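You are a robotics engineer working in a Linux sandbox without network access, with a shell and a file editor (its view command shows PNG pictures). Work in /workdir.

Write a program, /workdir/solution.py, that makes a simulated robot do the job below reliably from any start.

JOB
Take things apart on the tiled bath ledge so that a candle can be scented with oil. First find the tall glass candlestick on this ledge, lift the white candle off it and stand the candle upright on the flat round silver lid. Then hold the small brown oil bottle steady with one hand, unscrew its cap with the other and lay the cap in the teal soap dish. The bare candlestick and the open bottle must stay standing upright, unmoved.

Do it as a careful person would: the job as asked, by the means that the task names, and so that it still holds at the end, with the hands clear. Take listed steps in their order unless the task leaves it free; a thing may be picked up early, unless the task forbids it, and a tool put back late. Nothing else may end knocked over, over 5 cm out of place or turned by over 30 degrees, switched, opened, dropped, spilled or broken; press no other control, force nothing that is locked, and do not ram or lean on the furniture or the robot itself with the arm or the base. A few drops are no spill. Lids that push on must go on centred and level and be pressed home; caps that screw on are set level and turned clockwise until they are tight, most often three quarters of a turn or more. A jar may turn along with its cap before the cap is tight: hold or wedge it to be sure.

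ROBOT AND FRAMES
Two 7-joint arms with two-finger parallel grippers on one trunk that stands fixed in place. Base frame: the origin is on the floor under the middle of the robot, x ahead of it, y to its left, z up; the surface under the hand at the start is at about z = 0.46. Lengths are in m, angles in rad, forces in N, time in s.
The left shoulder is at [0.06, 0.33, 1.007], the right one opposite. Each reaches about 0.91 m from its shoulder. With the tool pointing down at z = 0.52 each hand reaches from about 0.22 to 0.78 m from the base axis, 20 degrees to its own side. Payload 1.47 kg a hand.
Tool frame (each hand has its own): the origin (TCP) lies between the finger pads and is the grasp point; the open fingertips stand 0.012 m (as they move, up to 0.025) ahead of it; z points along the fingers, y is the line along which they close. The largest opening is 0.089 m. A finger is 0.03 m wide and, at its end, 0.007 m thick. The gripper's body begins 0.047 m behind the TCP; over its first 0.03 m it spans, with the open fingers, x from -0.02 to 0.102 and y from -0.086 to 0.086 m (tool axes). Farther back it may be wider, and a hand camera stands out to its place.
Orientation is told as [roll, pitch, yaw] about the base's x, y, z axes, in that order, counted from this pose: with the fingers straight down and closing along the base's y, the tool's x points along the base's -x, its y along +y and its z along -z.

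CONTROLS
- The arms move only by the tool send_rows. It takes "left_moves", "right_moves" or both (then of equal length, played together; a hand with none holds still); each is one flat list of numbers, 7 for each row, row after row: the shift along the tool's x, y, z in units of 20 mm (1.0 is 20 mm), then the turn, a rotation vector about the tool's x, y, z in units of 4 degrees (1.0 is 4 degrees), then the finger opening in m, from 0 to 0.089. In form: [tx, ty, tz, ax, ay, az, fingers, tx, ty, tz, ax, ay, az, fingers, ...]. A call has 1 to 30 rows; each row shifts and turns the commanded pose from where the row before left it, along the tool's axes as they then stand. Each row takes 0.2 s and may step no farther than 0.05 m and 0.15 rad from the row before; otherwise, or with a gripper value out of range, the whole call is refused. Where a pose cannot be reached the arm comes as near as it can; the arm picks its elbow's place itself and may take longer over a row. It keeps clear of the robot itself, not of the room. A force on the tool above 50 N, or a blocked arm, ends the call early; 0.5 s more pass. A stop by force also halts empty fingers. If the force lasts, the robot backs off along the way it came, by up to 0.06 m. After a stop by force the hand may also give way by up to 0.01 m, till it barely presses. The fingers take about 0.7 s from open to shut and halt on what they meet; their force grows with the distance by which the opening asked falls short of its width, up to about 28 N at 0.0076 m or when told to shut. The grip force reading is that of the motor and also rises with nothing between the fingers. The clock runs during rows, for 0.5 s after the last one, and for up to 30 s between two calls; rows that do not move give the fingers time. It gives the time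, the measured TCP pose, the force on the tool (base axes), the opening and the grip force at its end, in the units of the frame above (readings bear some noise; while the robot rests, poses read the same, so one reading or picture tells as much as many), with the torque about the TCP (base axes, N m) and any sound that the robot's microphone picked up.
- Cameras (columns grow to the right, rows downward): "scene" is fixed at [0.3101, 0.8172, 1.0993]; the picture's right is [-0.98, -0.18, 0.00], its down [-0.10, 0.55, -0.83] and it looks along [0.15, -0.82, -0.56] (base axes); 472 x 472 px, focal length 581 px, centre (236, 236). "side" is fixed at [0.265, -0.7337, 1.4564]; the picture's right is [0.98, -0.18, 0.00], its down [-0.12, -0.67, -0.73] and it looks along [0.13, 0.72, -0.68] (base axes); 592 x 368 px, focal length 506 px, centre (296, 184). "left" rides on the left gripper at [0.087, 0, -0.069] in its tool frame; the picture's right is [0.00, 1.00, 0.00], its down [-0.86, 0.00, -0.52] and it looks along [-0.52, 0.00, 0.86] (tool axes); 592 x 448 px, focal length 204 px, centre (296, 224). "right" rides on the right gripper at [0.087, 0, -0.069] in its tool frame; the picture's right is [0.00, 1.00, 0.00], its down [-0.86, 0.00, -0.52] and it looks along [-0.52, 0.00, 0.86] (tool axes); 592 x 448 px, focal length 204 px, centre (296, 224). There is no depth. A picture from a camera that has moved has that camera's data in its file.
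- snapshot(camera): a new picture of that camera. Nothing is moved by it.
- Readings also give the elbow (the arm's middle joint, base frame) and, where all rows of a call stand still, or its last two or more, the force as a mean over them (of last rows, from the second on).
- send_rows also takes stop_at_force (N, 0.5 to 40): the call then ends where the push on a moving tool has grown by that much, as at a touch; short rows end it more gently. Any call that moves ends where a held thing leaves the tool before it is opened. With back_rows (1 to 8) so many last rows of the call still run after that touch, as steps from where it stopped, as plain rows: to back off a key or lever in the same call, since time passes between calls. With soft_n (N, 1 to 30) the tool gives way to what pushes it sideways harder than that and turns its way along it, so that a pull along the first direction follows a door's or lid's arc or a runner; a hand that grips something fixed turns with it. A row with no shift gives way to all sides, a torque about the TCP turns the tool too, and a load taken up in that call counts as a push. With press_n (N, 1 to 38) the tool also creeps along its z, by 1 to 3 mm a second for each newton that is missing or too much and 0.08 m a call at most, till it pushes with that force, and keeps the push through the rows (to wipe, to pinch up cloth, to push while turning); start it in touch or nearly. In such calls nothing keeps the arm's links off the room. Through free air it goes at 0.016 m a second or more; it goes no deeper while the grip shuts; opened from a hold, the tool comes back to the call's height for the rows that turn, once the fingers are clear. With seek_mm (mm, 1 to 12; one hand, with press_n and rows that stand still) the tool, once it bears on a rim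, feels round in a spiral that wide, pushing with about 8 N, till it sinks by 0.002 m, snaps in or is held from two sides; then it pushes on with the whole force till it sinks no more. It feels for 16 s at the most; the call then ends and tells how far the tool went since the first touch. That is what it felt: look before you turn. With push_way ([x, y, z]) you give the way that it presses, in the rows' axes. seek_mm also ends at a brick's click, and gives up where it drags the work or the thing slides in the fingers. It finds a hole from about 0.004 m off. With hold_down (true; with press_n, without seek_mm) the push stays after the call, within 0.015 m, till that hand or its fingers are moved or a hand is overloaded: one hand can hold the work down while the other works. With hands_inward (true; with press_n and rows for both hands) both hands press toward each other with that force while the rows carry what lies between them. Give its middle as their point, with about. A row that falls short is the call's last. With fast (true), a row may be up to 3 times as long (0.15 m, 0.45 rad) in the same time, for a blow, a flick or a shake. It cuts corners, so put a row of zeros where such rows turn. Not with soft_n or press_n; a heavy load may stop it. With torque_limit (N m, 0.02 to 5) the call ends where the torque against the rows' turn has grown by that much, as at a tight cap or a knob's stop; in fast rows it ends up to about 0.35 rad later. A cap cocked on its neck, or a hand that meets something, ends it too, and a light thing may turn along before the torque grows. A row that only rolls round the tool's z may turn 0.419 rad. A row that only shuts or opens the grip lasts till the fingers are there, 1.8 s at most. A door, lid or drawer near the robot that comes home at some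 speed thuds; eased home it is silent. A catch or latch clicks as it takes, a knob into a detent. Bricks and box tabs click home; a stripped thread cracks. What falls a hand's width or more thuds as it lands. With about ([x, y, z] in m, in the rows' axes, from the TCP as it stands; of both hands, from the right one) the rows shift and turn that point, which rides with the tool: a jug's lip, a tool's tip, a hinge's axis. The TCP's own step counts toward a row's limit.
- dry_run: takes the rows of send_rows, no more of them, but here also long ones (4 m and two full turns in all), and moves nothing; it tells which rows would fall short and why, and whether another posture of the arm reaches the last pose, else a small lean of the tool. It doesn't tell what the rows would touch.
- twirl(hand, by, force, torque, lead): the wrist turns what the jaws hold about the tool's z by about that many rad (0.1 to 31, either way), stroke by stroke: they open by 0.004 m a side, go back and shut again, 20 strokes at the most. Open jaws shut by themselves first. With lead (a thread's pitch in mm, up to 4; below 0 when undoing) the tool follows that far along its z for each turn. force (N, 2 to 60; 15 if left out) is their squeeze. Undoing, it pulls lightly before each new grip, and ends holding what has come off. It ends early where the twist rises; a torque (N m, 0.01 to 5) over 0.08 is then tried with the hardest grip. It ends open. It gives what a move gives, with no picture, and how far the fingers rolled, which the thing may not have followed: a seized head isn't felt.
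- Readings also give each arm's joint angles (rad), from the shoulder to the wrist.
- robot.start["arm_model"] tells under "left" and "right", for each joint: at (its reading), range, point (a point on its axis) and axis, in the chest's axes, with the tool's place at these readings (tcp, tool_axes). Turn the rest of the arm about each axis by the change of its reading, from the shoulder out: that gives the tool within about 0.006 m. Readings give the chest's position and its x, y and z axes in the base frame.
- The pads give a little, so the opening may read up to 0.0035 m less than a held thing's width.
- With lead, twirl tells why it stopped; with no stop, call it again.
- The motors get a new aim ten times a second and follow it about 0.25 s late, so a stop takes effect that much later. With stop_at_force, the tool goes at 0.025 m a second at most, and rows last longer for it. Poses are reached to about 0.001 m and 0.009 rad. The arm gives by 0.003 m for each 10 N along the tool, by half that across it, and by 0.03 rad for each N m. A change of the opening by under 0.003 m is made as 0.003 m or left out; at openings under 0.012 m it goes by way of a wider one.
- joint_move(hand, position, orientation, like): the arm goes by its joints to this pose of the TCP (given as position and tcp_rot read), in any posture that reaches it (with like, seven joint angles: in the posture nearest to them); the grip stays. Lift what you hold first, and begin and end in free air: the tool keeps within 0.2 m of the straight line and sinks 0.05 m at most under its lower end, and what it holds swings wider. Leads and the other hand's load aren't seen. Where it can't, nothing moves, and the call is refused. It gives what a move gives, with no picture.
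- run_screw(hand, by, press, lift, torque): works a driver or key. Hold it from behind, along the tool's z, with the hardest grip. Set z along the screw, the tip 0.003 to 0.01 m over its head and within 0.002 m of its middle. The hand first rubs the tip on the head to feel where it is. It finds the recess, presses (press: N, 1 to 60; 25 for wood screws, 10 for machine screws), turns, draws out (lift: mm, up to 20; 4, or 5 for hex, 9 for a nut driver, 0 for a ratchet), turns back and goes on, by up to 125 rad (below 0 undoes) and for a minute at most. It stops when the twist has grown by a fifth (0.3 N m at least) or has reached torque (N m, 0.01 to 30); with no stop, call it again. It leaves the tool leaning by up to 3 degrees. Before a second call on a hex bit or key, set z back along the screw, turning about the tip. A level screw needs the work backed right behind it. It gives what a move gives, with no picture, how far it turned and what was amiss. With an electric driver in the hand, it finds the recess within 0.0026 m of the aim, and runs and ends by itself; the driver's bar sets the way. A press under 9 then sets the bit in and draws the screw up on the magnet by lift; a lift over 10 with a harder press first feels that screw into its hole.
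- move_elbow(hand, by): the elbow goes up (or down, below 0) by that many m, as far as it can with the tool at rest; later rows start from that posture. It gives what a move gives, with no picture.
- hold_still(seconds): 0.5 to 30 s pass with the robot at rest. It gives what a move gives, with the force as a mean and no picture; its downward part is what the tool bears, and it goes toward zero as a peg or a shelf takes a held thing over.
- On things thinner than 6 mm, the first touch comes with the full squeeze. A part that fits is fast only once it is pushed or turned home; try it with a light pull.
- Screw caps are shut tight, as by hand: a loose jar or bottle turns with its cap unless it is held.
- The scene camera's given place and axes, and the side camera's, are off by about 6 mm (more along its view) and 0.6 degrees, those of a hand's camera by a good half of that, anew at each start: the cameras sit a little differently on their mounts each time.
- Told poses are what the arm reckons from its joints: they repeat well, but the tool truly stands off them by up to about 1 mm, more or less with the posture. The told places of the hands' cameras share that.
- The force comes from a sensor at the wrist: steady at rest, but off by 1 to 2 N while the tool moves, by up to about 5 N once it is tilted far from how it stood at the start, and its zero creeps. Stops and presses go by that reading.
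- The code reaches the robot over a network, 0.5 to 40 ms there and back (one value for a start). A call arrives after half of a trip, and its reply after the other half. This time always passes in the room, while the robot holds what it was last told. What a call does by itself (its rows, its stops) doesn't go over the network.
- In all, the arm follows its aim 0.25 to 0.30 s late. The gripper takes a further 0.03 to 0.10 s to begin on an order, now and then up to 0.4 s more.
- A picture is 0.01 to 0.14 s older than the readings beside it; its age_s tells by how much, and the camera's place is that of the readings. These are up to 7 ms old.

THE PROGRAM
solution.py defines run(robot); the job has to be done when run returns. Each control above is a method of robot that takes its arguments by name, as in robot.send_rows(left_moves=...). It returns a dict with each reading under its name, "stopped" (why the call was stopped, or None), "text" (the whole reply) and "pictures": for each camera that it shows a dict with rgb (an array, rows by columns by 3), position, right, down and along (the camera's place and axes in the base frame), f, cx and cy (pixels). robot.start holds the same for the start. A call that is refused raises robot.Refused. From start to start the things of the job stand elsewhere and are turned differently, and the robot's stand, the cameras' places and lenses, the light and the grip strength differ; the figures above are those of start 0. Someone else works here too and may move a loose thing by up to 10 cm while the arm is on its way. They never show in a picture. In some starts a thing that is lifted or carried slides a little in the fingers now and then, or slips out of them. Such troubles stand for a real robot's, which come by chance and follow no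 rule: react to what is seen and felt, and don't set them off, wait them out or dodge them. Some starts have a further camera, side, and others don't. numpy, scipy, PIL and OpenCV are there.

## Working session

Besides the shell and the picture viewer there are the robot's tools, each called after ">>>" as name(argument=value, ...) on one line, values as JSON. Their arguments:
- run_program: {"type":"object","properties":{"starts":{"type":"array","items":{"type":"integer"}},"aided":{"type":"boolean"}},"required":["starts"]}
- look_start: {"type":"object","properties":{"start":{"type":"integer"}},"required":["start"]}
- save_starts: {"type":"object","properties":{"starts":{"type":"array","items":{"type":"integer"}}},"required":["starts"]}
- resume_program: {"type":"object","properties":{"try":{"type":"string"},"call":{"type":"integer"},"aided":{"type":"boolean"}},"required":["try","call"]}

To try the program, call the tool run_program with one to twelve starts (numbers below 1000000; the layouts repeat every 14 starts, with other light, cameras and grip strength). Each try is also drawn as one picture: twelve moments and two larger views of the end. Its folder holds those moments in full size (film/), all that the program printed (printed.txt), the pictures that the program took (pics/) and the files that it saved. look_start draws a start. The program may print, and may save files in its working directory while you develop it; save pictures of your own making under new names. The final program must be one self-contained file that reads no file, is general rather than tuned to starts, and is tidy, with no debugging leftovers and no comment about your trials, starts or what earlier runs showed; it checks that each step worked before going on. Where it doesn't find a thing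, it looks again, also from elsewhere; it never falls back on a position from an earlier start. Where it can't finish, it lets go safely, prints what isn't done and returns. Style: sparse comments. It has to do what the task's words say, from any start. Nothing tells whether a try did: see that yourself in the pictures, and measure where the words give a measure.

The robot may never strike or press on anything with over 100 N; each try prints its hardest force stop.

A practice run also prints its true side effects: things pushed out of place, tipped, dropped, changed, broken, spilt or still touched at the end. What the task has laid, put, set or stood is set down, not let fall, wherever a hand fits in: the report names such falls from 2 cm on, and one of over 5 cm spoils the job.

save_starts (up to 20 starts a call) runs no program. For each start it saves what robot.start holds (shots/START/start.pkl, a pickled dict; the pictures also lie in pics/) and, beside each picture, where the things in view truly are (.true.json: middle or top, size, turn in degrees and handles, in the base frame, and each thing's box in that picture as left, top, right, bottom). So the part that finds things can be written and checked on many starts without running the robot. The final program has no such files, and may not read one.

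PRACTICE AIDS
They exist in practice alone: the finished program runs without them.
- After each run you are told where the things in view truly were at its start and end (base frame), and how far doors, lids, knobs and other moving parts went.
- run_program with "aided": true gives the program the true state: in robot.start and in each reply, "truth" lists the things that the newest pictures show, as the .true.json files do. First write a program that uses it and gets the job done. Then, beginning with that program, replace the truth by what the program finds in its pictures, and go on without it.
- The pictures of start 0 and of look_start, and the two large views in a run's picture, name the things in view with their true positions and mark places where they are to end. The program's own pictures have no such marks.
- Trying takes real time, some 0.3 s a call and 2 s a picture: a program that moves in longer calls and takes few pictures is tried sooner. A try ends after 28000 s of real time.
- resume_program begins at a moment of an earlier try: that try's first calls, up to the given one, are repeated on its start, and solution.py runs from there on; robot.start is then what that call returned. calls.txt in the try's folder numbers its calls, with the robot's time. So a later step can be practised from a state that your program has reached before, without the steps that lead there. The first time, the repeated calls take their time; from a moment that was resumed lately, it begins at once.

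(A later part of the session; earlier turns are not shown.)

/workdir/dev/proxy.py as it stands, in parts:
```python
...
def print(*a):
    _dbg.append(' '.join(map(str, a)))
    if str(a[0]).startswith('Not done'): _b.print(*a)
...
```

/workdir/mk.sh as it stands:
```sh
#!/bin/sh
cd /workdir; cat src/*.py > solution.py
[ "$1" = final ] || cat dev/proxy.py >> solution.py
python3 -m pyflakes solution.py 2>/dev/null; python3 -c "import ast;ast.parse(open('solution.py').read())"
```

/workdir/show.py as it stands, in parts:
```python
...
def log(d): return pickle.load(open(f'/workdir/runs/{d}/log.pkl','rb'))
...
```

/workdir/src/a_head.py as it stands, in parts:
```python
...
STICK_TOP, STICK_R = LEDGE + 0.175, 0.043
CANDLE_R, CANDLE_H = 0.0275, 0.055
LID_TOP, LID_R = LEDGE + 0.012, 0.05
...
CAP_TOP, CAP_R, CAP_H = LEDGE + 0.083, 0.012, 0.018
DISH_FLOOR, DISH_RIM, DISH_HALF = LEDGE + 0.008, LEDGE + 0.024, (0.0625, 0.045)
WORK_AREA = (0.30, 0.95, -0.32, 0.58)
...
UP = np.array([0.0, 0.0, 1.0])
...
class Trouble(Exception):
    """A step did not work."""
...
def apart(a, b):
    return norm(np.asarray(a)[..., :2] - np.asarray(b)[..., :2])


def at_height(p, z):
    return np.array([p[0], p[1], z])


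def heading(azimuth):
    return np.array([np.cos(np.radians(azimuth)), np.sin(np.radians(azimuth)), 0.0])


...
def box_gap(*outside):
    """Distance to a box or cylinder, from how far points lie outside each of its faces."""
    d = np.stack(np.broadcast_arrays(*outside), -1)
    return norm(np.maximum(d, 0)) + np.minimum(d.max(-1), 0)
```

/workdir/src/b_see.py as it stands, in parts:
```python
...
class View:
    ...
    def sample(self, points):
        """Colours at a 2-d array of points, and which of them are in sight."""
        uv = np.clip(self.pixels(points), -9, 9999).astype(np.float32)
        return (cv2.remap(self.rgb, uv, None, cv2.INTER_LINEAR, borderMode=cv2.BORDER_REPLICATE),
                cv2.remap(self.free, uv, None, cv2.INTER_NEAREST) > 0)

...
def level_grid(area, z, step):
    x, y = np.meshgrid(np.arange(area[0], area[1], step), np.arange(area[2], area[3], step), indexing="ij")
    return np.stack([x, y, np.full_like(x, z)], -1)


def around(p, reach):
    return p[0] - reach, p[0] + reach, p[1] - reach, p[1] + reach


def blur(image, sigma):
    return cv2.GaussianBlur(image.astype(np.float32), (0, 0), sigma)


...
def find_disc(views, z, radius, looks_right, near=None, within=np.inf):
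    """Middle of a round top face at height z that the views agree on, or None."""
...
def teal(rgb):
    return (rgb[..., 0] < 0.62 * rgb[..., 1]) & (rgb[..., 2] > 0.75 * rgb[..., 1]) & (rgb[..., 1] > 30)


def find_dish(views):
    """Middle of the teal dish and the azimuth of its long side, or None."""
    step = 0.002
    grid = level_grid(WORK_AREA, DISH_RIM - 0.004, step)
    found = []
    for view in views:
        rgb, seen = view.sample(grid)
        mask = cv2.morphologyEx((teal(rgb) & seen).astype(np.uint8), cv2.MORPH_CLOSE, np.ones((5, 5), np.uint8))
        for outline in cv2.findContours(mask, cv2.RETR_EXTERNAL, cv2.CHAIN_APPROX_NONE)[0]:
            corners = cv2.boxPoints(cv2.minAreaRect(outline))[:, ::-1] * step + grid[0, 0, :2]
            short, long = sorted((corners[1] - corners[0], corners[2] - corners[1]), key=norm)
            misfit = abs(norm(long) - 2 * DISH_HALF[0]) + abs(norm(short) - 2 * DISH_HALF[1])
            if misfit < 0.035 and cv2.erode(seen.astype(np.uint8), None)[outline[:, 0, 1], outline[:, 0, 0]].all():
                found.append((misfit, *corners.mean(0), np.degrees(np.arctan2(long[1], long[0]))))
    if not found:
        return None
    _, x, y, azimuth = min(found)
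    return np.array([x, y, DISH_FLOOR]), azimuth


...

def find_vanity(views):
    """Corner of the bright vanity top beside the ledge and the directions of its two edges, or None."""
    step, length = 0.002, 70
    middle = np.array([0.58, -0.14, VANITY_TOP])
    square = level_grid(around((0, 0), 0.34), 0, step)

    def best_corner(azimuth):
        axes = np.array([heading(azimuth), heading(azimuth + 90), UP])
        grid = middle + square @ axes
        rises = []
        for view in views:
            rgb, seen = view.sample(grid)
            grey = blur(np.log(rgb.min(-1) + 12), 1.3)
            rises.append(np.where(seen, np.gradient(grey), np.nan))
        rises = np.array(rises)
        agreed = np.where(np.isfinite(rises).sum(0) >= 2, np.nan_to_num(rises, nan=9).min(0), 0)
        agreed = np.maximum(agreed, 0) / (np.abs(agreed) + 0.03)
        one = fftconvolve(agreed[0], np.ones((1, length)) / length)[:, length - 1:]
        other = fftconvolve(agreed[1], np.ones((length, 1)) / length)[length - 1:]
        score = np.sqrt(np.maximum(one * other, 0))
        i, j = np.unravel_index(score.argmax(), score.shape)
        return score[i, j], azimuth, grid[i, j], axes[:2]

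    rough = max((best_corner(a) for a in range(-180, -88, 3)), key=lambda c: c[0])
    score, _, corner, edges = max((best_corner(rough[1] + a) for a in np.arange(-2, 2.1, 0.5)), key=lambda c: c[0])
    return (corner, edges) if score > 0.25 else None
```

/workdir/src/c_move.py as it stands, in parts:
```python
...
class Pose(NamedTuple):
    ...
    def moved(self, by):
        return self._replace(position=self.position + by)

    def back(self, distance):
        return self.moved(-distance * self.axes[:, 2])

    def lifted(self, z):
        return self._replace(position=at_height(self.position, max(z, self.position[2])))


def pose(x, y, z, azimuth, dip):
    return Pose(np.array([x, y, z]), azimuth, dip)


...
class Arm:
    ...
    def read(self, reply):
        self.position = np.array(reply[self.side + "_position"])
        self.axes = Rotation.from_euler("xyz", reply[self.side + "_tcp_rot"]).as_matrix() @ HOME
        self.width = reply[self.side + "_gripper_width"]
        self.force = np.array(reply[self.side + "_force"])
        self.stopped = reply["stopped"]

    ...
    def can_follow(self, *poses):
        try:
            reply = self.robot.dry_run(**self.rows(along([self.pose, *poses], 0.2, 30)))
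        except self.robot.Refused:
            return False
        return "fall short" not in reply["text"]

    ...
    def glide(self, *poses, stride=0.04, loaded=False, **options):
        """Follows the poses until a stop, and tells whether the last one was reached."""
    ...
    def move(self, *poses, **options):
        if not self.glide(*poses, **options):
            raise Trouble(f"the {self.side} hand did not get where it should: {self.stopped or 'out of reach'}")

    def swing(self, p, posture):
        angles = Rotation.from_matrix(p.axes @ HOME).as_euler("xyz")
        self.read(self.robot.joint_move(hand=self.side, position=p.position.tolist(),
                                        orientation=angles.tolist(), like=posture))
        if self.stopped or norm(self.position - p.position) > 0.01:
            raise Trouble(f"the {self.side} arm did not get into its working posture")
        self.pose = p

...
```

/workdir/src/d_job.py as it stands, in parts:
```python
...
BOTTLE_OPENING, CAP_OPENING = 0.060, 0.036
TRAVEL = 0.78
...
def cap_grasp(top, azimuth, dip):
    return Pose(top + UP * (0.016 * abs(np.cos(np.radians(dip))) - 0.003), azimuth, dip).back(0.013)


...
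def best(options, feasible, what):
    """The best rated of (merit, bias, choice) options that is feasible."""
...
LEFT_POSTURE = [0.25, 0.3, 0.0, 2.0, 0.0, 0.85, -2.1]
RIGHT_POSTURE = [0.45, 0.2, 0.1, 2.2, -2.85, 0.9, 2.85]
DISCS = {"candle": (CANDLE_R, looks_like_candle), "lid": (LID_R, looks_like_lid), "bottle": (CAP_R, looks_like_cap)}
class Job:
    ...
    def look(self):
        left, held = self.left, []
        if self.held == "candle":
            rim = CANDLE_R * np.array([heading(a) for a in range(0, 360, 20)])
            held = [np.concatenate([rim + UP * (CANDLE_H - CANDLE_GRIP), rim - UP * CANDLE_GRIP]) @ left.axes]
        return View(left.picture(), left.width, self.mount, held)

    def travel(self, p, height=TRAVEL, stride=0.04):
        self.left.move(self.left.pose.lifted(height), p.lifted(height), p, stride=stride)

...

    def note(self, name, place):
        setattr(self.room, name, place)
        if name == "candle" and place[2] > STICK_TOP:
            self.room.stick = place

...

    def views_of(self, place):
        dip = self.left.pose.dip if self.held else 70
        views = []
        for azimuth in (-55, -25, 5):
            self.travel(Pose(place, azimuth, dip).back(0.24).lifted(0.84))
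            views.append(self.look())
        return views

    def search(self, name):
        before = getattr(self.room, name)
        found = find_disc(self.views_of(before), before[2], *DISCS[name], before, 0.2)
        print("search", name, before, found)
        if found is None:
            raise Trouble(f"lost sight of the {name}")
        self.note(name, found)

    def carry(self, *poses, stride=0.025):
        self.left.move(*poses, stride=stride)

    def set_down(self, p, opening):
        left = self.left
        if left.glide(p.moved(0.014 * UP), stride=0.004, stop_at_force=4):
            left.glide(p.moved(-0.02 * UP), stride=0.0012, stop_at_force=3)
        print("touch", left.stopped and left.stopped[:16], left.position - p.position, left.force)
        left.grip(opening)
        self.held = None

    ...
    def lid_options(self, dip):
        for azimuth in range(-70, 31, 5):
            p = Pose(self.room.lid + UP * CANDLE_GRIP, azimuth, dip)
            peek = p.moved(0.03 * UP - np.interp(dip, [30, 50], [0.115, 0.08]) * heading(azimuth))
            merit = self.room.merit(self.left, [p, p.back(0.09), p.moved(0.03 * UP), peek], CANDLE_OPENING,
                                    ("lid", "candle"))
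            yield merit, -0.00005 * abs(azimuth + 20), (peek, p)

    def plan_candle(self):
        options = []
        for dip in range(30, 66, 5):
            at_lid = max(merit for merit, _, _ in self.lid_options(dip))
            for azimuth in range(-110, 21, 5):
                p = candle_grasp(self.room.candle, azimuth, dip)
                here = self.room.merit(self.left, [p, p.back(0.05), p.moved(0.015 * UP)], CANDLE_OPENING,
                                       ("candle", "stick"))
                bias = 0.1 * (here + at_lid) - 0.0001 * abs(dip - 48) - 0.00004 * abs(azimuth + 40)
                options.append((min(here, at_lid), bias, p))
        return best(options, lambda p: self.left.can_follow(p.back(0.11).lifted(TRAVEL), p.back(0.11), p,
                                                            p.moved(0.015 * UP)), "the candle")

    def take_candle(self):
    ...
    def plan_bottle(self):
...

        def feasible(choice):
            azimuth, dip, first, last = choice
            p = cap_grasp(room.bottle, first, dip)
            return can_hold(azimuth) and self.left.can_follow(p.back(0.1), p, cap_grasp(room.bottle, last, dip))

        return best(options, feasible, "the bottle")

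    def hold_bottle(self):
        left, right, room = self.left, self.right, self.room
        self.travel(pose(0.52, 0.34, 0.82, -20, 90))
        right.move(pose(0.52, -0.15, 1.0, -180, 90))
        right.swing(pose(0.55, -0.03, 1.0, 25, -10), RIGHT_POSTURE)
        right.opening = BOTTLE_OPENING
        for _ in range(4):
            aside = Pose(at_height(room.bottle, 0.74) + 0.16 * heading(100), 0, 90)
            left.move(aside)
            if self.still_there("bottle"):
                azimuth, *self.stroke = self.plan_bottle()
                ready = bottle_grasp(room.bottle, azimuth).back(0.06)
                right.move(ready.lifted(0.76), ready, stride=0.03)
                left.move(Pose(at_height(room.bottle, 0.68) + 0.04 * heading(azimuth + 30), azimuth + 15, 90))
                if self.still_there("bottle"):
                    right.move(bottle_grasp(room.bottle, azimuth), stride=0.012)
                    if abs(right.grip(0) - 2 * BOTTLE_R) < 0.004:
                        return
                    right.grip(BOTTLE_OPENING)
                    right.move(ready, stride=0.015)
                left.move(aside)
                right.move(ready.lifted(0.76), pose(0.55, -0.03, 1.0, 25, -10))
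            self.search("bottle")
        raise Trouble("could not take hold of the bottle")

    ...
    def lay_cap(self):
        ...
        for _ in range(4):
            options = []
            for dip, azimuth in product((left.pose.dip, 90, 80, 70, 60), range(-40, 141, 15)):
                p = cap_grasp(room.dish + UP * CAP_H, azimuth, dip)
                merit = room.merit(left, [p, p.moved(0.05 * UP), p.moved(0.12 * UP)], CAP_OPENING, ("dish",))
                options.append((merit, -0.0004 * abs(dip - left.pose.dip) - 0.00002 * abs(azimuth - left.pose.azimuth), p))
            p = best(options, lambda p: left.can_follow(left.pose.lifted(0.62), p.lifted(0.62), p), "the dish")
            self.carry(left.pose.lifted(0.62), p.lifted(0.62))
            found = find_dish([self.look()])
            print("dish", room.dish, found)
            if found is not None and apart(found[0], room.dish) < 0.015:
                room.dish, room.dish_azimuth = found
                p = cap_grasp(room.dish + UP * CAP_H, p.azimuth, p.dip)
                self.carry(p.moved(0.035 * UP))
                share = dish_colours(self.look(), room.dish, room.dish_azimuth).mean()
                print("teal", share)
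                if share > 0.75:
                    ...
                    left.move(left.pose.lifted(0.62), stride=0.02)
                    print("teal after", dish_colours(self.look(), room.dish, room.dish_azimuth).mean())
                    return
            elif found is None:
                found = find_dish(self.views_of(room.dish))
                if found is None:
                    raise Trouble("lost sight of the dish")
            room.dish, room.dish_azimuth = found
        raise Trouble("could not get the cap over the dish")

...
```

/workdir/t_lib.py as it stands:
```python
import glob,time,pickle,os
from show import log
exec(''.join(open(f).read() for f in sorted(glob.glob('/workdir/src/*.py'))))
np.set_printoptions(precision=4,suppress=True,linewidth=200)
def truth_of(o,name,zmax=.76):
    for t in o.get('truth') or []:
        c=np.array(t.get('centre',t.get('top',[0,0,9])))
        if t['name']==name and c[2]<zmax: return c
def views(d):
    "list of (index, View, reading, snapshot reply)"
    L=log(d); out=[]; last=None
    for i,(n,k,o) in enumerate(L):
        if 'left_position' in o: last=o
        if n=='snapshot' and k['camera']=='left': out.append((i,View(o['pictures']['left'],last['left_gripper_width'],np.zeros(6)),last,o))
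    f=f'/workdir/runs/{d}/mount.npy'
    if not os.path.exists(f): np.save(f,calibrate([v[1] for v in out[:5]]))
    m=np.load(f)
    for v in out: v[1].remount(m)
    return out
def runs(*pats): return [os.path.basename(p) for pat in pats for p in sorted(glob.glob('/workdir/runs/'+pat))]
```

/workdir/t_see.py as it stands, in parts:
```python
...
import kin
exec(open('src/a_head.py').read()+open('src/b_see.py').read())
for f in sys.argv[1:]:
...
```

```bash
cd /workdir; python3 - <<'E'
s=open('src/a_head.py').read()
s=s.replace('CANDLE_R, CANDLE_H = 0.0275, 0.055','CANDLE_R, CANDLE_H = 0.0273, 0.060')
open('src/a_head.py','w').write(s)
s=open('src/b_see.py').read()
a=s.index('def find_dish('); b=s.index('def find_vanity(')
s=s[:a]+'''def outside_dish(offsets, azimuth):
    """How far places lie outside the dish's rounded outline."""
    lengthwise, crosswise = np.abs(offsets @ heading(azimuth)), np.abs(offsets @ heading(azimuth + 90))
    return box_gap(lengthwise - DISH_HALF[0] + 0.02, crosswise - DISH_HALF[1] + 0.02) - 0.02


def find_dish(views, near=None, within=np.inf):
    """Middle of the teal dish's floor and the azimuth of its long side, or None."""
    step = 0.002
    grid = level_grid(WORK_AREA if near is None else around(near, within + 0.08), DISH_RIM - 0.005, step)
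    samples = [view.sample(grid) for view in views]
    votes = sum(seen * (2.0 * teal(rgb) - 1) for rgb, seen in samples) / np.maximum(sum(s for _, s in samples), 1)
    offsets = level_grid((-0.08, 0.081, -0.08, 0.081), 0, step)
    found = []
    for azimuth in range(0, 180, 6):
        shape = outside_dish(offsets, azimuth) < 0
        score = blur(fftconvolve(votes, shape / shape.sum(), "same"), 1.5)
        found.append((score.max(), azimuth, grid[np.unravel_index(score.argmax(), score.shape)]))
    score, azimuth, centre = max(found, key=lambda f: f[0])
    if score < 0.4 or near is not None and apart(centre, near) > within:
        return None
    return at_height(centre, DISH_FLOOR), azimuth


'''+s[b:]
open('src/b_see.py','w').write(s)
s=open('src/d_job.py').read()
a=s.index("            found = find_dish([self.look()])"); b=s.index('        raise Trouble("could not get the cap over the dish")')
s=s[:a]+'''            if self.still_there("dish"):
                p = cap_grasp(room.dish + UP * CAP_H, p.azimuth, p.dip)
                self.carry(p.moved(0.04 * UP))
                if self.still_there("dish"):
                    self.set_down(p, CAP_OPENING)
                    left.move(left.pose.lifted(0.62), stride=0.02)
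                    self.look()
                    return
            self.search("dish")
'''+s[b:]
a=s.index("    def note(self"); b=s.index("    def views_of")
s=s[:a]+'''    def find(self, name, views, within):
        """Notes where the views show a thing near its last place, and tells whether they do."""
        room = self.room
        before = getattr(room, name)
        if name == "dish":
            found, room.dish_azimuth = find_dish(views, before, within) or (None, room.dish_azimuth)
        else:
            found = find_disc(views, before[2], *DISCS[name], before, within)
        print("find", name, len(views), before, found)
        if found is not None:
            setattr(room, name, found)
            if name == "candle" and found[2] > STICK_TOP:
                room.stick = found
        return found is not None

    def still_there(self, name, within=0.012):
        return self.find(name, [self.look()], within)

'''+s[b:]
a=s.index("    def search(self"); b=s.index("    def carry")
s=s[:a]+'''    def search(self, name):
        if not self.find(name, self.views_of(getattr(self.room, name)), 0.2):
            raise Trouble(f"lost sight of the {name}")

    def stand_by(self):
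        """Takes the left arm to its rest, in the posture that leaves its wrist the most room."""
        self.left.move(self.left.pose.lifted(0.82))
        self.left.glide(self.left.pose._replace(position=REST.position))
        self.left.swing(REST, REST_POSTURE)

'''+s[b:]
s=s.replace('''RIGHT_POSTURE =''','''REST, REST_POSTURE = pose(0.52, 0.34, 0.84, -10, 90), [0.5, 0.3, -0.6, 2.2, 0.3, 0.9, -0.3]
RIGHT_POSTURE =''')
s=s.replace("        self.travel(pose(0.52, 0.34, 0.82, -20, 90))\n","        self.stand_by()\n")
s=s.replace('''            at_lid = max(merit for merit, _, _ in self.lid_options(dip))
''','''            at_lid, _, to_lid = max(self.lid_options(dip), key=lambda o: o[0] + o[1])
''')
s=s.replace("options.append((min(here, at_lid), bias, p))","options.append((min(here, at_lid), bias, (p, to_lid)))")
s=s.replace('''        return best(options, lambda p: self.left.can_follow(p.back(0.11).lifted(TRAVEL), p.back(0.11), p,
                                                            p.moved(0.015 * UP)), "the candle")
''','''
        def feasible(choice):
            p, (peek, on_lid) = choice
            return self.left.can_follow(p.back(0.11).lifted(TRAVEL), p.back(0.11), p, p.moved(0.015 * UP),
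                                        p.back(0.08).lifted(0.72), peek.lifted(0.72), peek, on_lid)

        return best(options, feasible, "the candle")[0]
''')
open('src/d_job.py','w').write(s)
E
cat > t1.py <<'E'
from t_lib import *
for d in runs('009*','010*','011*'):
    row=[]; V=views(d)
    c=truth_of(log(d)[0][2],'soap on dish')
    t0=time.time(); f=find_dish([v[1] for v in V[:5]]); row.append(np.round((f[0]-c)[:2]*1e3).tolist()); t1=time.time()
    for i,v,r,o in V[5:]:
        if apart(c,r['left_position'])<.02 and r['left_position'][2]<.63:
            f=find_dish([v],c,.012); row.append((round(r['left_position'][2],2),f and np.round((f[0]-c)[:2]*1e3).tolist()))
    print(d,*row[:4],round(t1-t0,2))
E
python3 t1.py; ./mk.sh
```

```text
009_start7 [2.0, 1.0] (0.62, [2.0, -4.0]) (0.54, [2.0, -4.0]) (0.59, [2.0, -4.0]) 0.23
010_start0 [1.0, 0.0] 0.15
010_start1 [0.0, 2.0] 0.15
010_start2 [-1.0, 1.0] (0.62, [-2.0, -2.0]) (0.54, [-2.0, -4.0]) (0.59, [-2.0, -2.0]) 0.15
010_start3 [0.0, 3.0] 0.16
010_start4 [1.0, 0.0] 0.14
010_start5 [-1.0, 0.0] 0.14
010_start6 [-1.0, 1.0] 0.14
010_start8 [2.0, 0.0] 0.14
011_start17 [2.0, 0.0] 0.15
011_start19 [-1.0, 2.0] (0.62, [0.0, 0.0]) (0.54, [0.0, -2.0]) (0.62, [0.0, 0.0]) 0.15
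011_start20 [1.0, 1.0] (0.62, [0.0, 0.0]) (0.62, [0.0, 0.0]) (0.62, [0.0, 0.0]) 0.15
011_start23 [1.0, -1.0] (0.62, [0.0, -2.0]) (0.62, [0.0, -2.0]) (0.62, [0.0, -2.0]) 0.14
011_start25 [0.0, 2.0] (0.62, [-2.0, 2.0]) (0.62, [-2.0, 2.0]) (0.62, [-2.0, 2.0]) 0.14
011_start26 [0.0, 1.0] (0.62, [0.0, -2.0]) (0.62, [-2.0, 0.0]) (0.62, [-2.0, 0.0]) 0.15
```

>>> run_program(starts=[100,101,102,103,104,105,106,107,108,109,110,111], aided=true)

```text
start 100: the program ran to its end; ended at 239 s after 179 calls; force stops 0; side effects: none; picture: runs/012_start100/film.png
truly, at the start (base frame, m): pillar candle middle [0.648, -0.153, 0.666], turned 89.0 degrees; candle lid middle [0.693, 0.156, 0.466], turned -45.0 degrees; oil dropper bottle middle [0.544, 0.106, 0.5], turned -45.0 degrees; soap on dish top [0.571, 0.255, 0.47], turned -146.0 degrees; tall glass candlestick middle [0.648, -0.153, 0.548], turned 89.0 degrees; silk rose middle [0.724, -0.023, 0.559], turned -45.0 degrees; leaf sprig middle [0.776, 0.013, 0.57], turned -45.0 degrees; lid middle [0.544, 0.106, 0.534], turned -45.0 degrees; silk rose middle [0.798, -0.073, 0.553], turned -45.0 degrees; lid middle [0.728, -0.445, 0.848], turned -125.0 degrees; clay mask jar middle [0.728, -0.445, 0.825], turned -125.0 degrees; silk rose middle [0.812, 0.039, 0.56], turned -45.0 degrees; first table drawer middle [0.51, -0.485, 0.682], slid to 0.0 (shut 0.0, open 0.34); soap dish middle [0.571, 0.255, 0.472], turned -146.0 degrees
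truly, at the end (base frame, m): pillar candle middle [0.694, 0.156, 0.503], turned 154.0 degrees; candle lid middle [0.693, 0.156, 0.466], turned -45.0 degrees; oil dropper bottle middle [0.545, 0.105, 0.5], turned -47.0 degrees; soap on dish top [0.571, 0.255, 0.47], turned -146.0 degrees; tall glass candlestick middle [0.648, -0.153, 0.548], turned 89.0 degrees; silk rose middle [0.724, -0.023, 0.559], turned -45.0 degrees; leaf sprig middle [0.776, 0.013, 0.57], turned -45.0 degrees; lid middle [0.572, 0.256, 0.478], turned -149.0 degrees; soap dish middle [0.571, 0.255, 0.472], turned -146.0 degrees; silk rose middle [0.812, 0.039, 0.56], turned -45.0 degrees; silk rose middle [0.798, -0.073, 0.553], turned -45.0 degrees; jar candle middle [0.705, 0.388, 0.499], turned 21.0 degrees; silk rose middle [0.845, 0.098, 0.551], turned -45.0 degrees; leaf sprig middle [0.875, 0.122, 0.563], turned -45.0 degrees
truly, parts that move: first table drawer slides from 0 (shut) to 340 (open) mm: 0 at the start, 0 to 0 on the way, 0 at the end

start 101: the program ran to its end; ended at 180 s after 131 calls; force stops 0; side effects: none; picture: runs/012_start101/film.png
truly, at the start (base frame, m): pillar candle middle [0.518, -0.034, 0.666], turned -146.0 degrees; candle lid middle [0.693, 0.156, 0.466], turned -45.0 degrees; oil dropper bottle middle [0.544, 0.106, 0.5], turned -45.0 degrees; soap on dish top [0.636, 0.292, 0.47], turned 153.0 degrees; tall glass candlestick middle [0.518, -0.034, 0.548], turned -146.0 degrees; silk rose middle [0.724, -0.023, 0.559], turned -45.0 degrees; leaf sprig middle [0.776, 0.013, 0.57], turned -45.0 degrees; lid middle [0.728, -0.445, 0.848], turned -125.0 degrees; clay mask jar middle [0.728, -0.445, 0.825],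 turned -125.0 degrees; silk rose middle [0.798, -0.073, 0.553], turned -45.0 degrees; lid middle [0.544, 0.106, 0.534], turned -45.0 degrees; hand towel middle [0.942, -0.308, 0.986], its own corners [[1.004, -0.229, 0.828], [0.854, -0.362, 0.831], [0.884, -0.389, 0.829], [1.025, -0.247, 0.836]], 9% lying open; silk rose middle [0.812, 0.039, 0.56], turned -45.0 degrees; first table drawer middle [0.51, -0.485, 0.682], slid to 0.0 (shut 0.0, open 0.34); silk rose middle [0.845, 0.098, 0.551], turned -45.0 degrees; leaf sprig middle [0.875, 0.122, 0.563], turned -45.0 degrees
truly, at the end (base frame, m): pillar candle middle [0.693, 0.157, 0.503], turned -136.0 degrees; candle lid middle [0.693, 0.156, 0.466], turned -45.0 degrees; oil dropper bottle middle [0.546, 0.105, 0.5], turned -46.0 degrees; soap on dish top [0.636, 0.292, 0.47], turned 153.0 degrees; tall glass candlestick middle [0.518, -0.034, 0.548], turned -146.0 degrees; silk rose middle [0.724, -0.023, 0.559], turned -45.0 degrees; leaf sprig middle [0.776, 0.013, 0.57], turned -45.0 degrees; lid middle [0.638, 0.29, 0.478], turned -91.0 degrees; silk rose middle [0.812, 0.039, 0.56], turned -45.0 degrees; soap dish middle [0.636, 0.292, 0.472], turned 153.0 degrees; silk rose middle [0.798, -0.073, 0.553], turned -45.0 degrees; silk rose middle [0.845, 0.098, 0.551], turned -45.0 degrees; leaf sprig middle [0.875, 0.122, 0.563], turned -45.0 degrees
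truly, parts that move: first table drawer slides from 0 (shut) to 340 (open) mm: 0 at the start, 0 to 0 on the way, 0 at the end

start 102: the program ran to its end; ended at 117 s after 97 calls; force stops 0; side effects: none; picture: runs/012_start102/film.png
truly, at the start (base frame, m): pillar candle middle [0.661, -0.155, 0.666], turned -175.0 degrees; candle lid middle [0.693, 0.156, 0.466], turned -45.0 degrees; oil dropper bottle middle [0.544, 0.106, 0.5], turned -45.0 degrees; soap on dish top [0.527, 0.236, 0.47], turned 131.0 degrees; tall glass candlestick middle [0.661, -0.155, 0.548], turned -175.0 degrees; lid middle [0.728, -0.445, 0.848], turned -125.0 degrees; clay mask jar middle [0.728, -0.445, 0.825], turned -125.0 degrees; silk rose middle [0.724, -0.023, 0.559], turned -45.0 degrees; leaf sprig middle [0.776, 0.013, 0.57], turned -45.0 degrees; silk rose middle [0.798, -0.073, 0.553], turned -45.0 degrees; hand towel middle [0.942, -0.308, 0.986], its own corners [[1.004, -0.229, 0.828], [0.854, -0.362, 0.831], [0.884, -0.389, 0.829], [1.025, -0.247, 0.836]], 9% lying open; silk rose middle [0.812, 0.039, 0.56], turned -45.0 degrees; lid middle [0.544, 0.106, 0.534], turned -45.0 degrees; silk rose middle [0.845, 0.098, 0.551], turned -45.0 degrees
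truly, at the end (base frame, m): pillar candle middle [0.661, -0.155, 0.666], turned -175.0 degrees; candle lid middle [0.693, 0.156, 0.466], turned -45.0 degrees; oil dropper bottle middle [0.544, 0.106, 0.5], turned -45.0 degrees; soap on dish top [0.527, 0.236, 0.47], turned 131.0 degrees; tall glass candlestick middle [0.661, -0.155, 0.548], turned -175.0 degrees; lid middle [0.728, -0.445, 0.848], turned -125.0 degrees; clay mask jar middle [0.728, -0.445, 0.825], turned -125.0 degrees; stylus middle [0.611, -0.582, 0.805], turned -37.0 degrees; makeup brush middle [0.711, -0.548, 0.816], turned -41.0 degrees; hand towel middle [0.942, -0.308, 0.986], its own corners [[1.004, -0.229, 0.828], [0.854, -0.362, 0.831], [0.884, -0.389, 0.829], [1.025, -0.247, 0.836]], 9% lying open; silk rose middle [0.724, -0.023, 0.559], turned -45.0 degrees; leaf sprig middle [0.776, 0.013, 0.57], turned -45.0 degrees; silk rose middle [0.798, -0.073, 0.553], turned -45.0 degrees; tablet middle [0.499, -0.739, 0.805], turned -137.0 degrees
truly, parts that move: first table drawer slides from 0 (shut) to 340 (open) mm: 0 at the start, 0 to 0 on the way, 0 at the end
Not done: could not take hold of the candle

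start 103: the program ran to its end; ended at 67 s after 82 calls; force stops 0; side effects: none; picture: runs/012_start103/film.png
truly, at the start (base frame, m): pillar candle middle [0.619, 0.048, 0.666], turned -173.0 degrees; candle lid middle [0.693, 0.156, 0.466], turned -45.0 degrees; oil dropper bottle middle [0.544, 0.106, 0.5], turned -45.0 degrees; soap on dish top [0.473, 0.221, 0.47], turned -133.0 degrees; tall glass candlestick middle [0.619, 0.048, 0.548], turned -173.0 degrees; silk rose middle [0.724, -0.024, 0.559], turned -45.0 degrees; leaf sprig middle [0.776, 0.013, 0.57], turned -45.0 degrees; lid middle [0.544, 0.106, 0.534], turned -45.0 degrees; silk rose middle [0.798, -0.073, 0.553], turned -45.0 degrees; silk rose middle [0.812, 0.039, 0.56], turned -45.0 degrees; clay mask jar middle [0.728, -0.445, 0.825], turned -125.0 degrees
truly, at the end (base frame, m): pillar candle middle [0.619, 0.048, 0.666], turned -173.0 degrees; candle lid middle [0.693, 0.156, 0.466], turned -45.0 degrees; oil dropper bottle middle [0.544, 0.106, 0.5], turned -45.0 degrees; soap on dish top [0.473, 0.221, 0.47], turned -133.0 degrees; tall glass candlestick middle [0.619, 0.048, 0.548], turned -173.0 degrees; lid middle [0.728, -0.445, 0.848], turned -125.0 degrees; clay mask jar middle [0.728, -0.445, 0.825], turned -125.0 degrees; stylus middle [0.611, -0.582, 0.805], turned -37.0 degrees; makeup brush middle [0.711, -0.548, 0.816], turned -41.0 degrees; first table drawer middle [0.509, -0.486, 0.682], slid to 0.0 (shut 0.0, open 0.34); lid middle [0.544, 0.106, 0.534], turned -45.0 degrees; leaf sprig middle [0.776, 0.013, 0.57], turned -45.0 degrees; silk rose middle [0.724, -0.024, 0.559], turned -45.0 degrees; tablet middle [0.499, -0.739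, 0.805], turned -137.0 degrees; silk rose middle [0.812, 0.039, 0.56], turned -45.0 degrees; hand towel middle [0.942, -0.308, 0.986], its own corners [[1.004, -0.23, 0.828], [0.854, -0.362, 0.831], [0.884, -0.39, 0.829], [1.025, -0.248, 0.836]], 9% lying open
truly, parts that move: first table drawer slides from 0 (shut) to 340 (open) mm: 0 at the start, 0 to 0 on the way, 0 at the end
Not done: found no clear way to the candle

start 104: the program ran to its end; ended at 232 s after 178 calls; force stops 0; side effects: oil/cap is still touched; picture: runs/012_start104/film.png
truly, at the start (base frame, m): pillar candle middle [0.69, -0.198, 0.666], turned 74.0 degrees; candle lid middle [0.728, 0.12, 0.466], turned -45.0 degrees; oil dropper bottle middle [0.58, 0.071, 0.5], turned -45.0 degrees; soap on dish top [0.728, 0.373, 0.47], turned -1.0 degrees; tall glass candlestick middle [0.69, -0.198, 0.548], turned 74.0 degrees; silk rose middle [0.76, -0.059, 0.559], turned -45.0 degrees; leaf sprig middle [0.811, -0.023, 0.57], turned -45.0 degrees; silk rose middle [0.833, -0.108, 0.553], turned -45.0 degrees; lid middle [0.58, 0.071, 0.534], turned -45.0 degrees; silk rose middle [0.848, 0.004, 0.56], turned -45.0 degrees; lid middle [0.764, -0.481, 0.848], turned -125.0 degrees; clay mask jar middle [0.764, -0.481, 0.825], turned -125.0 degrees; silk rose middle [0.88, 0.062, 0.551], turned -45.0 degrees; leaf sprig middle [0.911, 0.086, 0.563], turned -45.0 degrees; first table drawer middle [0.545, -0.521, 0.682], slid to 0.0 (shut 0.0, open 0.34)
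truly, at the end (base frame, m): pillar candle middle [0.73, 0.12, 0.503], turned 92.0 degrees; candle lid middle [0.728, 0.12, 0.466], turned -45.0 degrees; oil dropper bottle middle [0.58, 0.071, 0.5], turned -45.0 degrees; soap on dish top [0.728, 0.373, 0.47], turned -1.0 degrees; tall glass candlestick middle [0.69, -0.198, 0.548], turned 74.0 degrees; lid middle [0.688, 0.371, 0.827], turned -149.0 degrees; silk rose middle [0.76, -0.059, 0.559], turned -45.0 degrees; leaf sprig middle [0.811, -0.023, 0.57], turned -45.0 degrees; silk rose middle [0.848, 0.004, 0.56], turned -45.0 degrees; silk rose middle [0.833, -0.108, 0.553], turned -45.0 degrees; silk rose middle [0.88, 0.062, 0.551], turned -45.0 degrees; soap dish middle [0.728, 0.373, 0.472], turned -1.0 degrees; leaf sprig middle [0.911, 0.086, 0.563], turned -45.0 degrees; silk rose middle [0.932, 0.123, 0.548], turned -45.0 degrees; jar candle middle [0.897, 0.257, 0.499], turned -44.0 degrees; silk rose middle [0.951, 0.093, 0.549], turned -45.0 degrees
truly, parts that move: first table drawer slides from 0 (shut) to 340 (open) mm: 0 at the start, 0 to 0 on the way, 0 at the end
Not done: could not get the cap over the dish

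start 105: the program ran to its end; ended at 181 s after 131 calls; force stops 0; side effects: none; picture: runs/012_start105/film.png
truly, at the start (base frame, m): pillar candle middle [0.597, -0.068, 0.666], turned -56.0 degrees; candle lid middle [0.693, 0.156, 0.466], turned -45.0 degrees; oil dropper bottle middle [0.544, 0.106, 0.5], turned -45.0 degrees; soap on dish top [0.694, 0.419, 0.47], turned 138.0 degrees; tall glass candlestick middle [0.597, -0.068, 0.548], turned -56.0 degrees; lid middle [0.728, -0.445, 0.848], turned -125.0 degrees; clay mask jar middle [0.728, -0.445, 0.825], turned -125.0 degrees; silk rose middle [0.724, -0.023, 0.559], turned -45.0 degrees; leaf sprig middle [0.776, 0.013, 0.57], turned -45.0 degrees; silk rose middle [0.798, -0.073, 0.553], turned -45.0 degrees; hand towel middle [0.942, -0.308, 0.986], its own corners [[1.004, -0.229, 0.828], [0.854, -0.362, 0.831], [0.884, -0.389, 0.829], [1.025, -0.247, 0.836]], 9% lying open; lid middle [0.544, 0.106, 0.534], turned -45.0 degrees; silk rose middle [0.812, 0.039, 0.56], turned -45.0 degrees; first table drawer middle [0.51, -0.485, 0.682], slid to 0.0 (shut 0.0, open 0.34); silk rose middle [0.845, 0.098, 0.551], turned -45.0 degrees
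truly, at the end (base frame, m): pillar candle middle [0.692, 0.155, 0.503], turned -41.0 degrees; candle lid middle [0.693, 0.156, 0.466], turned -45.0 degrees; oil dropper bottle middle [0.545, 0.105, 0.5], turned -47.0 degrees; soap on dish top [0.694, 0.419, 0.47], turned 138.0 degrees; tall glass candlestick middle [0.597, -0.068, 0.548], turned -56.0 degrees; silk rose middle [0.724, -0.023, 0.559], turned -45.0 degrees; leaf sprig middle [0.776, 0.013, 0.57], turned -45.0 degrees; silk rose middle [0.812, 0.039, 0.56], turned -45.0 degrees; silk rose middle [0.798, -0.073, 0.553], turned -45.0 degrees; lid middle [0.694, 0.416, 0.478], turned -113.0 degrees; soap dish middle [0.694, 0.419, 0.472], turned 138.0 degrees; silk rose middle [0.845, 0.098, 0.551], turned -45.0 degrees; leaf sprig middle [0.875, 0.122, 0.563], turned -45.0 degrees
truly, parts that move: first table drawer slides from 0 (shut) to 340 (open) mm: 0 at the start, 0 to 0 on the way, 0 at the end

start 106: the program ran to its end; ended at 182 s after 131 calls; force stops 0; side effects: none; picture: runs/012_start106/film.png
truly, at the start (base frame, m): pillar candle middle [0.702, -0.041, 0.666], turned -45.0 degrees; candle lid middle [0.693, 0.227, 0.466], turned -45.0 degrees; oil dropper bottle middle [0.544, 0.177, 0.5], turned -45.0 degrees; soap on dish top [0.53, 0.306, 0.47], turned 60.0 degrees; tall glass candlestick middle [0.702, -0.041, 0.548], turned -45.0 degrees; lid middle [0.728, -0.374, 0.848], turned -125.0 degrees; clay mask jar middle [0.728, -0.374, 0.825], turned -125.0 degrees; silk rose middle [0.724, 0.047, 0.559], turned -45.0 degrees; silk rose middle [0.798, -0.002, 0.553], turned -45.0 degrees; first table drawer middle [0.51, -0.415, 0.682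], slid to 0.0 (shut 0.0, open 0.34); leaf sprig middle [0.776, 0.084, 0.57], turned -45.0 degrees; hand towel middle [0.942, -0.237, 0.986], its own corners [[1.004, -0.158, 0.828], [0.854, -0.291, 0.831], [0.884, -0.319, 0.829], [1.025, -0.177, 0.836]], 9% lying open; stylus middle [0.611, -0.511, 0.805], turned -37.0 degrees; lid middle [0.544, 0.177, 0.534], turned -45.0 degrees; makeup brush middle [0.711, -0.477, 0.816], turned -41.0 degrees; silk rose middle [0.812, 0.11, 0.56], turned -45.0 degrees
truly, at the end (base frame, m): pillar candle middle [0.692, 0.226, 0.503], turned -25.0 degrees; candle lid middle [0.693, 0.227, 0.466], turned -45.0 degrees; oil dropper bottle middle [0.544, 0.177, 0.5], turned -46.0 degrees; soap on dish top [0.53, 0.306, 0.47], turned 60.0 degrees; tall glass candlestick middle [0.702, -0.041, 0.548], turned -45.0 degrees; silk rose middle [0.724, 0.047, 0.559], turned -45.0 degrees; lid middle [0.529, 0.304, 0.478], turned -106.0 degrees; leaf sprig middle [0.776, 0.084, 0.57], turned -45.0 degrees; soap dish middle [0.53, 0.306, 0.472], turned 60.0 degrees; silk rose middle [0.812, 0.11, 0.56], turned -45.0 degrees; silk rose middle [0.798, -0.002, 0.553], turned -45.0 degrees; silk rose middle [0.845, 0.169, 0.551], turned -45.0 degrees; leaf sprig middle [0.875, 0.192, 0.563], turned -45.0 degrees; jar candle middle [0.756, 0.444, 0.499], turned -96.0 degrees
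truly, parts that move: first table drawer slides from 0 (shut) to 340 (open) mm: 0 at the start, 0 to 0 on the way, 0 at the end

start 107: the program ran to its end; ended at 190 s after 143 calls; force stops 0; side effects: none; picture: runs/012_start107/film.png
truly, at the start (base frame, m): pillar candle middle [0.737, -0.076, 0.666], turned -45.0 degrees; candle lid middle [0.728, 0.191, 0.466], turned -45.0 degrees; oil dropper bottle middle [0.58, 0.142, 0.5], turned -45.0 degrees; soap on dish top [0.505, 0.231, 0.47], turned -27.0 degrees; tall glass candlestick middle [0.737, -0.076, 0.548], turned -45.0 degrees; tablet middle [0.534, -0.703, 0.805], turned -137.0 degrees; stylus middle [0.646, -0.546, 0.805], turned -37.0 degrees; first table drawer middle [0.545, -0.45, 0.682], slid to 0.0 (shut 0.0, open 0.34); candle lighter middle [0.38, -0.865, 0.81], turned -45.0 degrees; makeup brush middle [0.746, -0.512, 0.816], turned -41.0 degrees; lid middle [0.764, -0.41, 0.848], turned -125.0 degrees; clay mask jar middle [0.764, -0.41, 0.825], turned -125.0 degrees; candle snuffer middle [0.327, -0.921, 0.824], turned -42.0 degrees; charging stand middle [0.852, -0.739, 0.869], turned -135.0 degrees; second table drawer middle [0.212, -0.784, 0.682], slid to 0.0 (shut 0.0, open 0.34); lid middle [0.58, 0.142, 0.534], turned -45.0 degrees
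truly, at the end (base frame, m): pillar candle middle [0.73, 0.192, 0.503], turned -50.0 degrees; candle lid middle [0.728, 0.191, 0.466], turned -45.0 degrees; oil dropper bottle middle [0.579, 0.141, 0.5], turned -40.0 degrees; soap on dish top [0.505, 0.231, 0.47], turned -27.0 degrees; tall glass candlestick middle [0.737, -0.076, 0.548], turned -45.0 degrees; silk rose middle [0.76, 0.012, 0.559], turned -45.0 degrees; lid middle [0.506, 0.231, 0.478], turned -5.0 degrees; leaf sprig middle [0.811, 0.048, 0.57], turned -45.0 degrees; soap dish middle [0.505, 0.231, 0.472], turned -27.0 degrees; silk rose middle [0.848, 0.075, 0.56], turned -45.0 degrees; silk rose middle [0.833, -0.037, 0.553], turned -45.0 degrees; jar candle middle [0.728, 0.403, 0.499], turned 4.0 degrees; silk rose middle [0.88, 0.133, 0.551], turned -45.0 degrees; leaf sprig middle [0.91, 0.157, 0.563], turned -45.0 degrees
truly, parts that move: first table drawer slides from 0 (shut) to 340 (open) mm: 0 at the start, 0 to 0 on the way, 0 at the end; second table drawer slides from 0 (shut) to 340 (open) mm: 0 at the start, 0 to 0 on the way, 0 at the end

start 108: the program ran to its end; ended at 71 s after 55 calls; force stops 0; side effects: none; picture: runs/012_start108/film.png
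truly, at the start (base frame, m): pillar candle middle [0.515, -0.029, 0.666], turned -70.0 degrees; candle lid middle [0.658, 0.191, 0.466], turned -45.0 degrees; oil dropper bottle middle [0.509, 0.141, 0.5], turned -45.0 degrees; soap on dish top [0.662, 0.355, 0.47], turned -48.0 degrees; tall glass candlestick middle [0.515, -0.029, 0.548], turned -70.0 degrees; silk rose middle [0.689, 0.012, 0.559], turned -45.0 degrees; leaf sprig middle [0.741, 0.048, 0.57], turned -45.0 degrees; silk rose middle [0.763, -0.038, 0.553], turned -45.0 degrees; clay mask jar middle [0.693, -0.41, 0.825], turned -125.0 degrees; lid middle [0.693, -0.41, 0.848], turned -125.0 degrees; silk rose middle [0.777, 0.074, 0.56], turned -45.0 degrees; hand towel middle [0.906, -0.273, 0.986], its own corners [[0.968, -0.194, 0.828], [0.818, -0.327, 0.831], [0.848, -0.354, 0.829], [0.99, -0.212, 0.836]], 9% lying open; silk rose middle [0.81, 0.133, 0.551], turned -45.0 degrees; lid middle [0.509, 0.141, 0.534], turned -45.0 degrees; leaf sprig middle [0.84, 0.157, 0.563], turned -45.0 degrees; silk rose middle [0.889, 0.086, 0.554], turned -45.0 degrees
truly, at the end (base frame, m): pillar candle middle [0.515, -0.029, 0.666], turned -70.0 degrees; candle lid middle [0.658, 0.191, 0.466], turned -45.0 degrees; oil dropper bottle middle [0.509, 0.141, 0.5], turned -45.0 degrees; soap on dish top [0.662, 0.355, 0.47], turned -48.0 degrees; tall glass candlestick middle [0.515, -0.029, 0.548], turned -70.0 degrees; lid middle [0.693, -0.41, 0.848], turned -125.0 degrees; clay mask jar middle [0.693, -0.41, 0.825], turned -125.0 degrees; stylus middle [0.576, -0.547, 0.805], turned -37.0 degrees; makeup brush middle [0.675, -0.513, 0.816], turned -41.0 degrees; first table drawer middle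 [0.474, -0.45, 0.682], slid to 0.0 (shut 0.0, open 0.34); tablet middle [0.463, -0.704, 0.805], turned -137.0 degrees; hand towel middle [0.906, -0.273, 0.986], its own corners [[0.968, -0.194, 0.828], [0.818, -0.327, 0.831], [0.848, -0.354, 0.829], [0.99, -0.212, 0.836]], 9% lying open; lid middle [0.509, 0.141, 0.534], turned -45.0 degrees; silk rose middle [0.689, 0.012, 0.559], turned -45.0 degrees; leaf sprig middle [0.741, 0.048, 0.57], turned -45.0 degrees
truly, parts that move: first table drawer slides from 0 (shut) to 340 (open) mm: 0 at the start, 0 to 0 on the way, 0 at the end
Not done: the left hand did not get where it should: out of reach

start 109: the program ran to its end; ended at 65 s after 55 calls; force stops 0; side effects: none; picture: runs/012_start109/film.png
truly, at the start (base frame, m): pillar candle middle [0.555, -0.054, 0.666], turned -65.0 degrees; candle lid middle [0.728, 0.12, 0.466], turned -45.0 degrees; oil dropper bottle middle [0.58, 0.071, 0.5], turned -45.0 degrees; soap on dish top [0.726, 0.371, 0.47], turned -46.0 degrees; tall glass candlestick middle [0.555, -0.054, 0.548], turned -65.0 degrees; leaf sprig middle [0.811, -0.023, 0.57], turned -45.0 degrees; silk rose middle [0.76, -0.059, 0.559], turned -45.0 degrees; silk rose middle [0.833, -0.108, 0.553], turned -45.0 degrees; lid middle [0.764, -0.481, 0.848], turned -125.0 degrees; clay mask jar middle [0.764, -0.481, 0.825], turned -125.0 degrees; silk rose middle [0.848, 0.004, 0.56], turned -45.0 degrees; hand towel middle [0.977, -0.344, 0.986], its own corners [[1.039, -0.265, 0.828], [0.889, -0.397, 0.831], [0.919, -0.425, 0.829], [1.06, -0.283, 0.836]], 9% lying open; lid middle [0.58, 0.071, 0.534], turned -45.0 degrees; silk rose middle [0.88,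 0.062, 0.551], turned -45.0 degrees; leaf sprig middle [0.911, 0.086, 0.563], turned -45.0 degrees
truly, at the end (base frame, m): pillar candle middle [0.555, -0.054, 0.666], turned -65.0 degrees; candle lid middle [0.728, 0.12, 0.466], turned -45.0 degrees; oil dropper bottle middle [0.58, 0.071, 0.5], turned -45.0 degrees; soap on dish top [0.726, 0.371, 0.47], turned -46.0 degrees; tall glass candlestick middle [0.555, -0.054, 0.548], turned -65.0 degrees; lid middle [0.764, -0.481, 0.848], turned -125.0 degrees; clay mask jar middle [0.764, -0.481, 0.825], turned -125.0 degrees; stylus middle [0.646, -0.617, 0.805], turned -37.0 degrees; first table drawer middle [0.545, -0.521, 0.682], slid to 0.0 (shut 0.0, open 0.34); makeup brush middle [0.746, -0.583, 0.816], turned -41.0 degrees; lid middle [0.58, 0.071, 0.534], turned -45.0 degrees; silk rose middle [0.76, -0.059, 0.559], turned -45.0 degrees; tablet middle [0.534, -0.774, 0.805], turned -137.0 degrees
truly, parts that move: first table drawer slides from 0 (shut) to 340 (open) mm: 0 at the start, 0 to 0 on the way, 0 at the end
Not done: the left hand did not get where it should: out of reach

start 110: the program ran to its end; ended at 224 s after 167 calls; force stops 0; side effects: none; picture: runs/012_start110/film.png
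truly, at the start (base frame, m): pillar candle middle [0.701, -0.133, 0.666], turned 15.0 degrees; candle lid middle [0.764, 0.156, 0.466], turned -45.0 degrees; oil dropper bottle middle [0.615, 0.106, 0.5], turned -45.0 degrees; soap on dish top [0.6, 0.252, 0.47], turned -59.0 degrees; tall glass candlestick middle [0.701, -0.133, 0.548], turned 15.0 degrees; tablet middle [0.569, -0.739, 0.805], turned -137.0 degrees; stylus middle [0.682, -0.582, 0.805], turned -37.0 degrees; makeup brush middle [0.781, -0.548, 0.816], turned -41.0 degrees; first table drawer middle [0.58, -0.486, 0.682], slid to 0.0 (shut 0.0, open 0.34); charging stand middle [0.887, -0.774, 0.869], turned -135.0 degrees; lid middle [0.799, -0.445, 0.848], turned -125.0 degrees; clay mask jar middle [0.799, -0.445, 0.825], turned -125.0 degrees; pillar candle middle [0.707, -1.018, 0.845], turned -45.0 degrees; lid middle [0.615, 0.106, 0.534], turned -45.0 degrees; soap dish middle [0.6, 0.252, 0.472], turned -59.0 degrees
truly, at the end (base frame, m): pillar candle middle [0.765, 0.156, 0.503], turned 51.0 degrees; candle lid middle [0.764, 0.156, 0.466], turned -45.0 degrees; oil dropper bottle middle [0.615, 0.105, 0.5], turned -46.0 degrees; soap on dish top [0.6, 0.252, 0.47], turned -59.0 degrees; tall glass candlestick middle [0.701, -0.133, 0.548], turned 15.0 degrees; silk rose middle [0.795, -0.024, 0.559], turned -45.0 degrees; leaf sprig middle [0.847, 0.013, 0.57], turned -45.0 degrees; lid middle [0.601, 0.252, 0.478], turned -155.0 degrees; soap dish middle [0.6, 0.252, 0.472], turned -59.0 degrees; silk rose middle [0.883, 0.039, 0.56], turned -45.0 degrees; silk rose middle [0.869, -0.073, 0.553], turned -45.0 degrees; silk rose middle [0.916, 0.098, 0.551], turned -45.0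 degrees; leaf sprig middle [0.946, 0.121, 0.563], turned -45.0 degrees
truly, parts that move: first table drawer slides from 0 (shut) to 340 (open) mm: 0 at the start, 0 to 0 on the way, 0 at the end

start 111: the program ran to its end; ended at 182 s after 131 calls; force stops 0; side effects: none; picture: runs/012_start111/film.png
truly, at the start (base frame, m): pillar candle middle [0.515, -0.008, 0.666], turned -30.0 degrees; candle lid middle [0.658, 0.191, 0.466], turned -45.0 degrees; oil dropper bottle middle [0.509, 0.142, 0.5], turned -45.0 degrees; soap on dish top [0.522, 0.27, 0.47], turned 167.0 degrees; tall glass candlestick middle [0.515, -0.008, 0.548], turned -30.0 degrees; silk rose middle [0.689, 0.012, 0.559], turned -45.0 degrees; leaf sprig middle [0.741, 0.048, 0.57], turned -45.0 degrees; silk rose middle [0.763, -0.037, 0.553], turned -45.0 degrees; silk rose middle [0.777, 0.075, 0.56], turned -45.0 degrees; lid middle [0.509, 0.142, 0.534], turned -45.0 degrees; silk rose middle [0.81, 0.133, 0.551], turned -45.0 degrees; leaf sprig middle [0.84, 0.157, 0.563], turned -45.0 degrees; soap dish middle [0.522, 0.27, 0.472], turned 167.0 degrees; silk rose middle [0.889, 0.086, 0.554], turned -45.0 degrees; silk rose middle [0.88, 0.164, 0.549], turned -45.0 degrees; first table drawer middle [0.474, -0.45, 0.682], slid to 0.0 (shut 0.0, open 0.34)
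truly, at the end (base frame, m): pillar candle middle [0.658, 0.193, 0.503], turned -20.0 degrees; candle lid middle [0.658, 0.191, 0.466], turned -45.0 degrees; oil dropper bottle middle [0.508, 0.144, 0.5], turned -46.0 degrees; soap on dish top [0.522, 0.27, 0.47], turned 167.0 degrees; tall glass candlestick middle [0.515, -0.008, 0.548], turned -30.0 degrees; silk rose middle [0.689, 0.012, 0.559], turned -45.0 degrees; leaf sprig middle [0.741, 0.048, 0.57], turned -45.0 degrees; lid middle [0.523, 0.27, 0.478], turned -104.0 degrees; soap dish middle [0.522, 0.27, 0.472], turned 167.0 degrees; silk rose middle [0.777, 0.075, 0.56], turned -45.0 degrees; silk rose middle [0.763, -0.037, 0.553], turned -45.0 degrees; silk rose middle [0.81, 0.133, 0.551], turned -45.0 degrees; leaf sprig middle [0.84, 0.157, 0.563], turned -45.0 degrees
truly, parts that move: first table drawer slides from 0 (shut) to 340 (open) mm: 0 at the start, 0 to 0 on the way, 0 at the end
```

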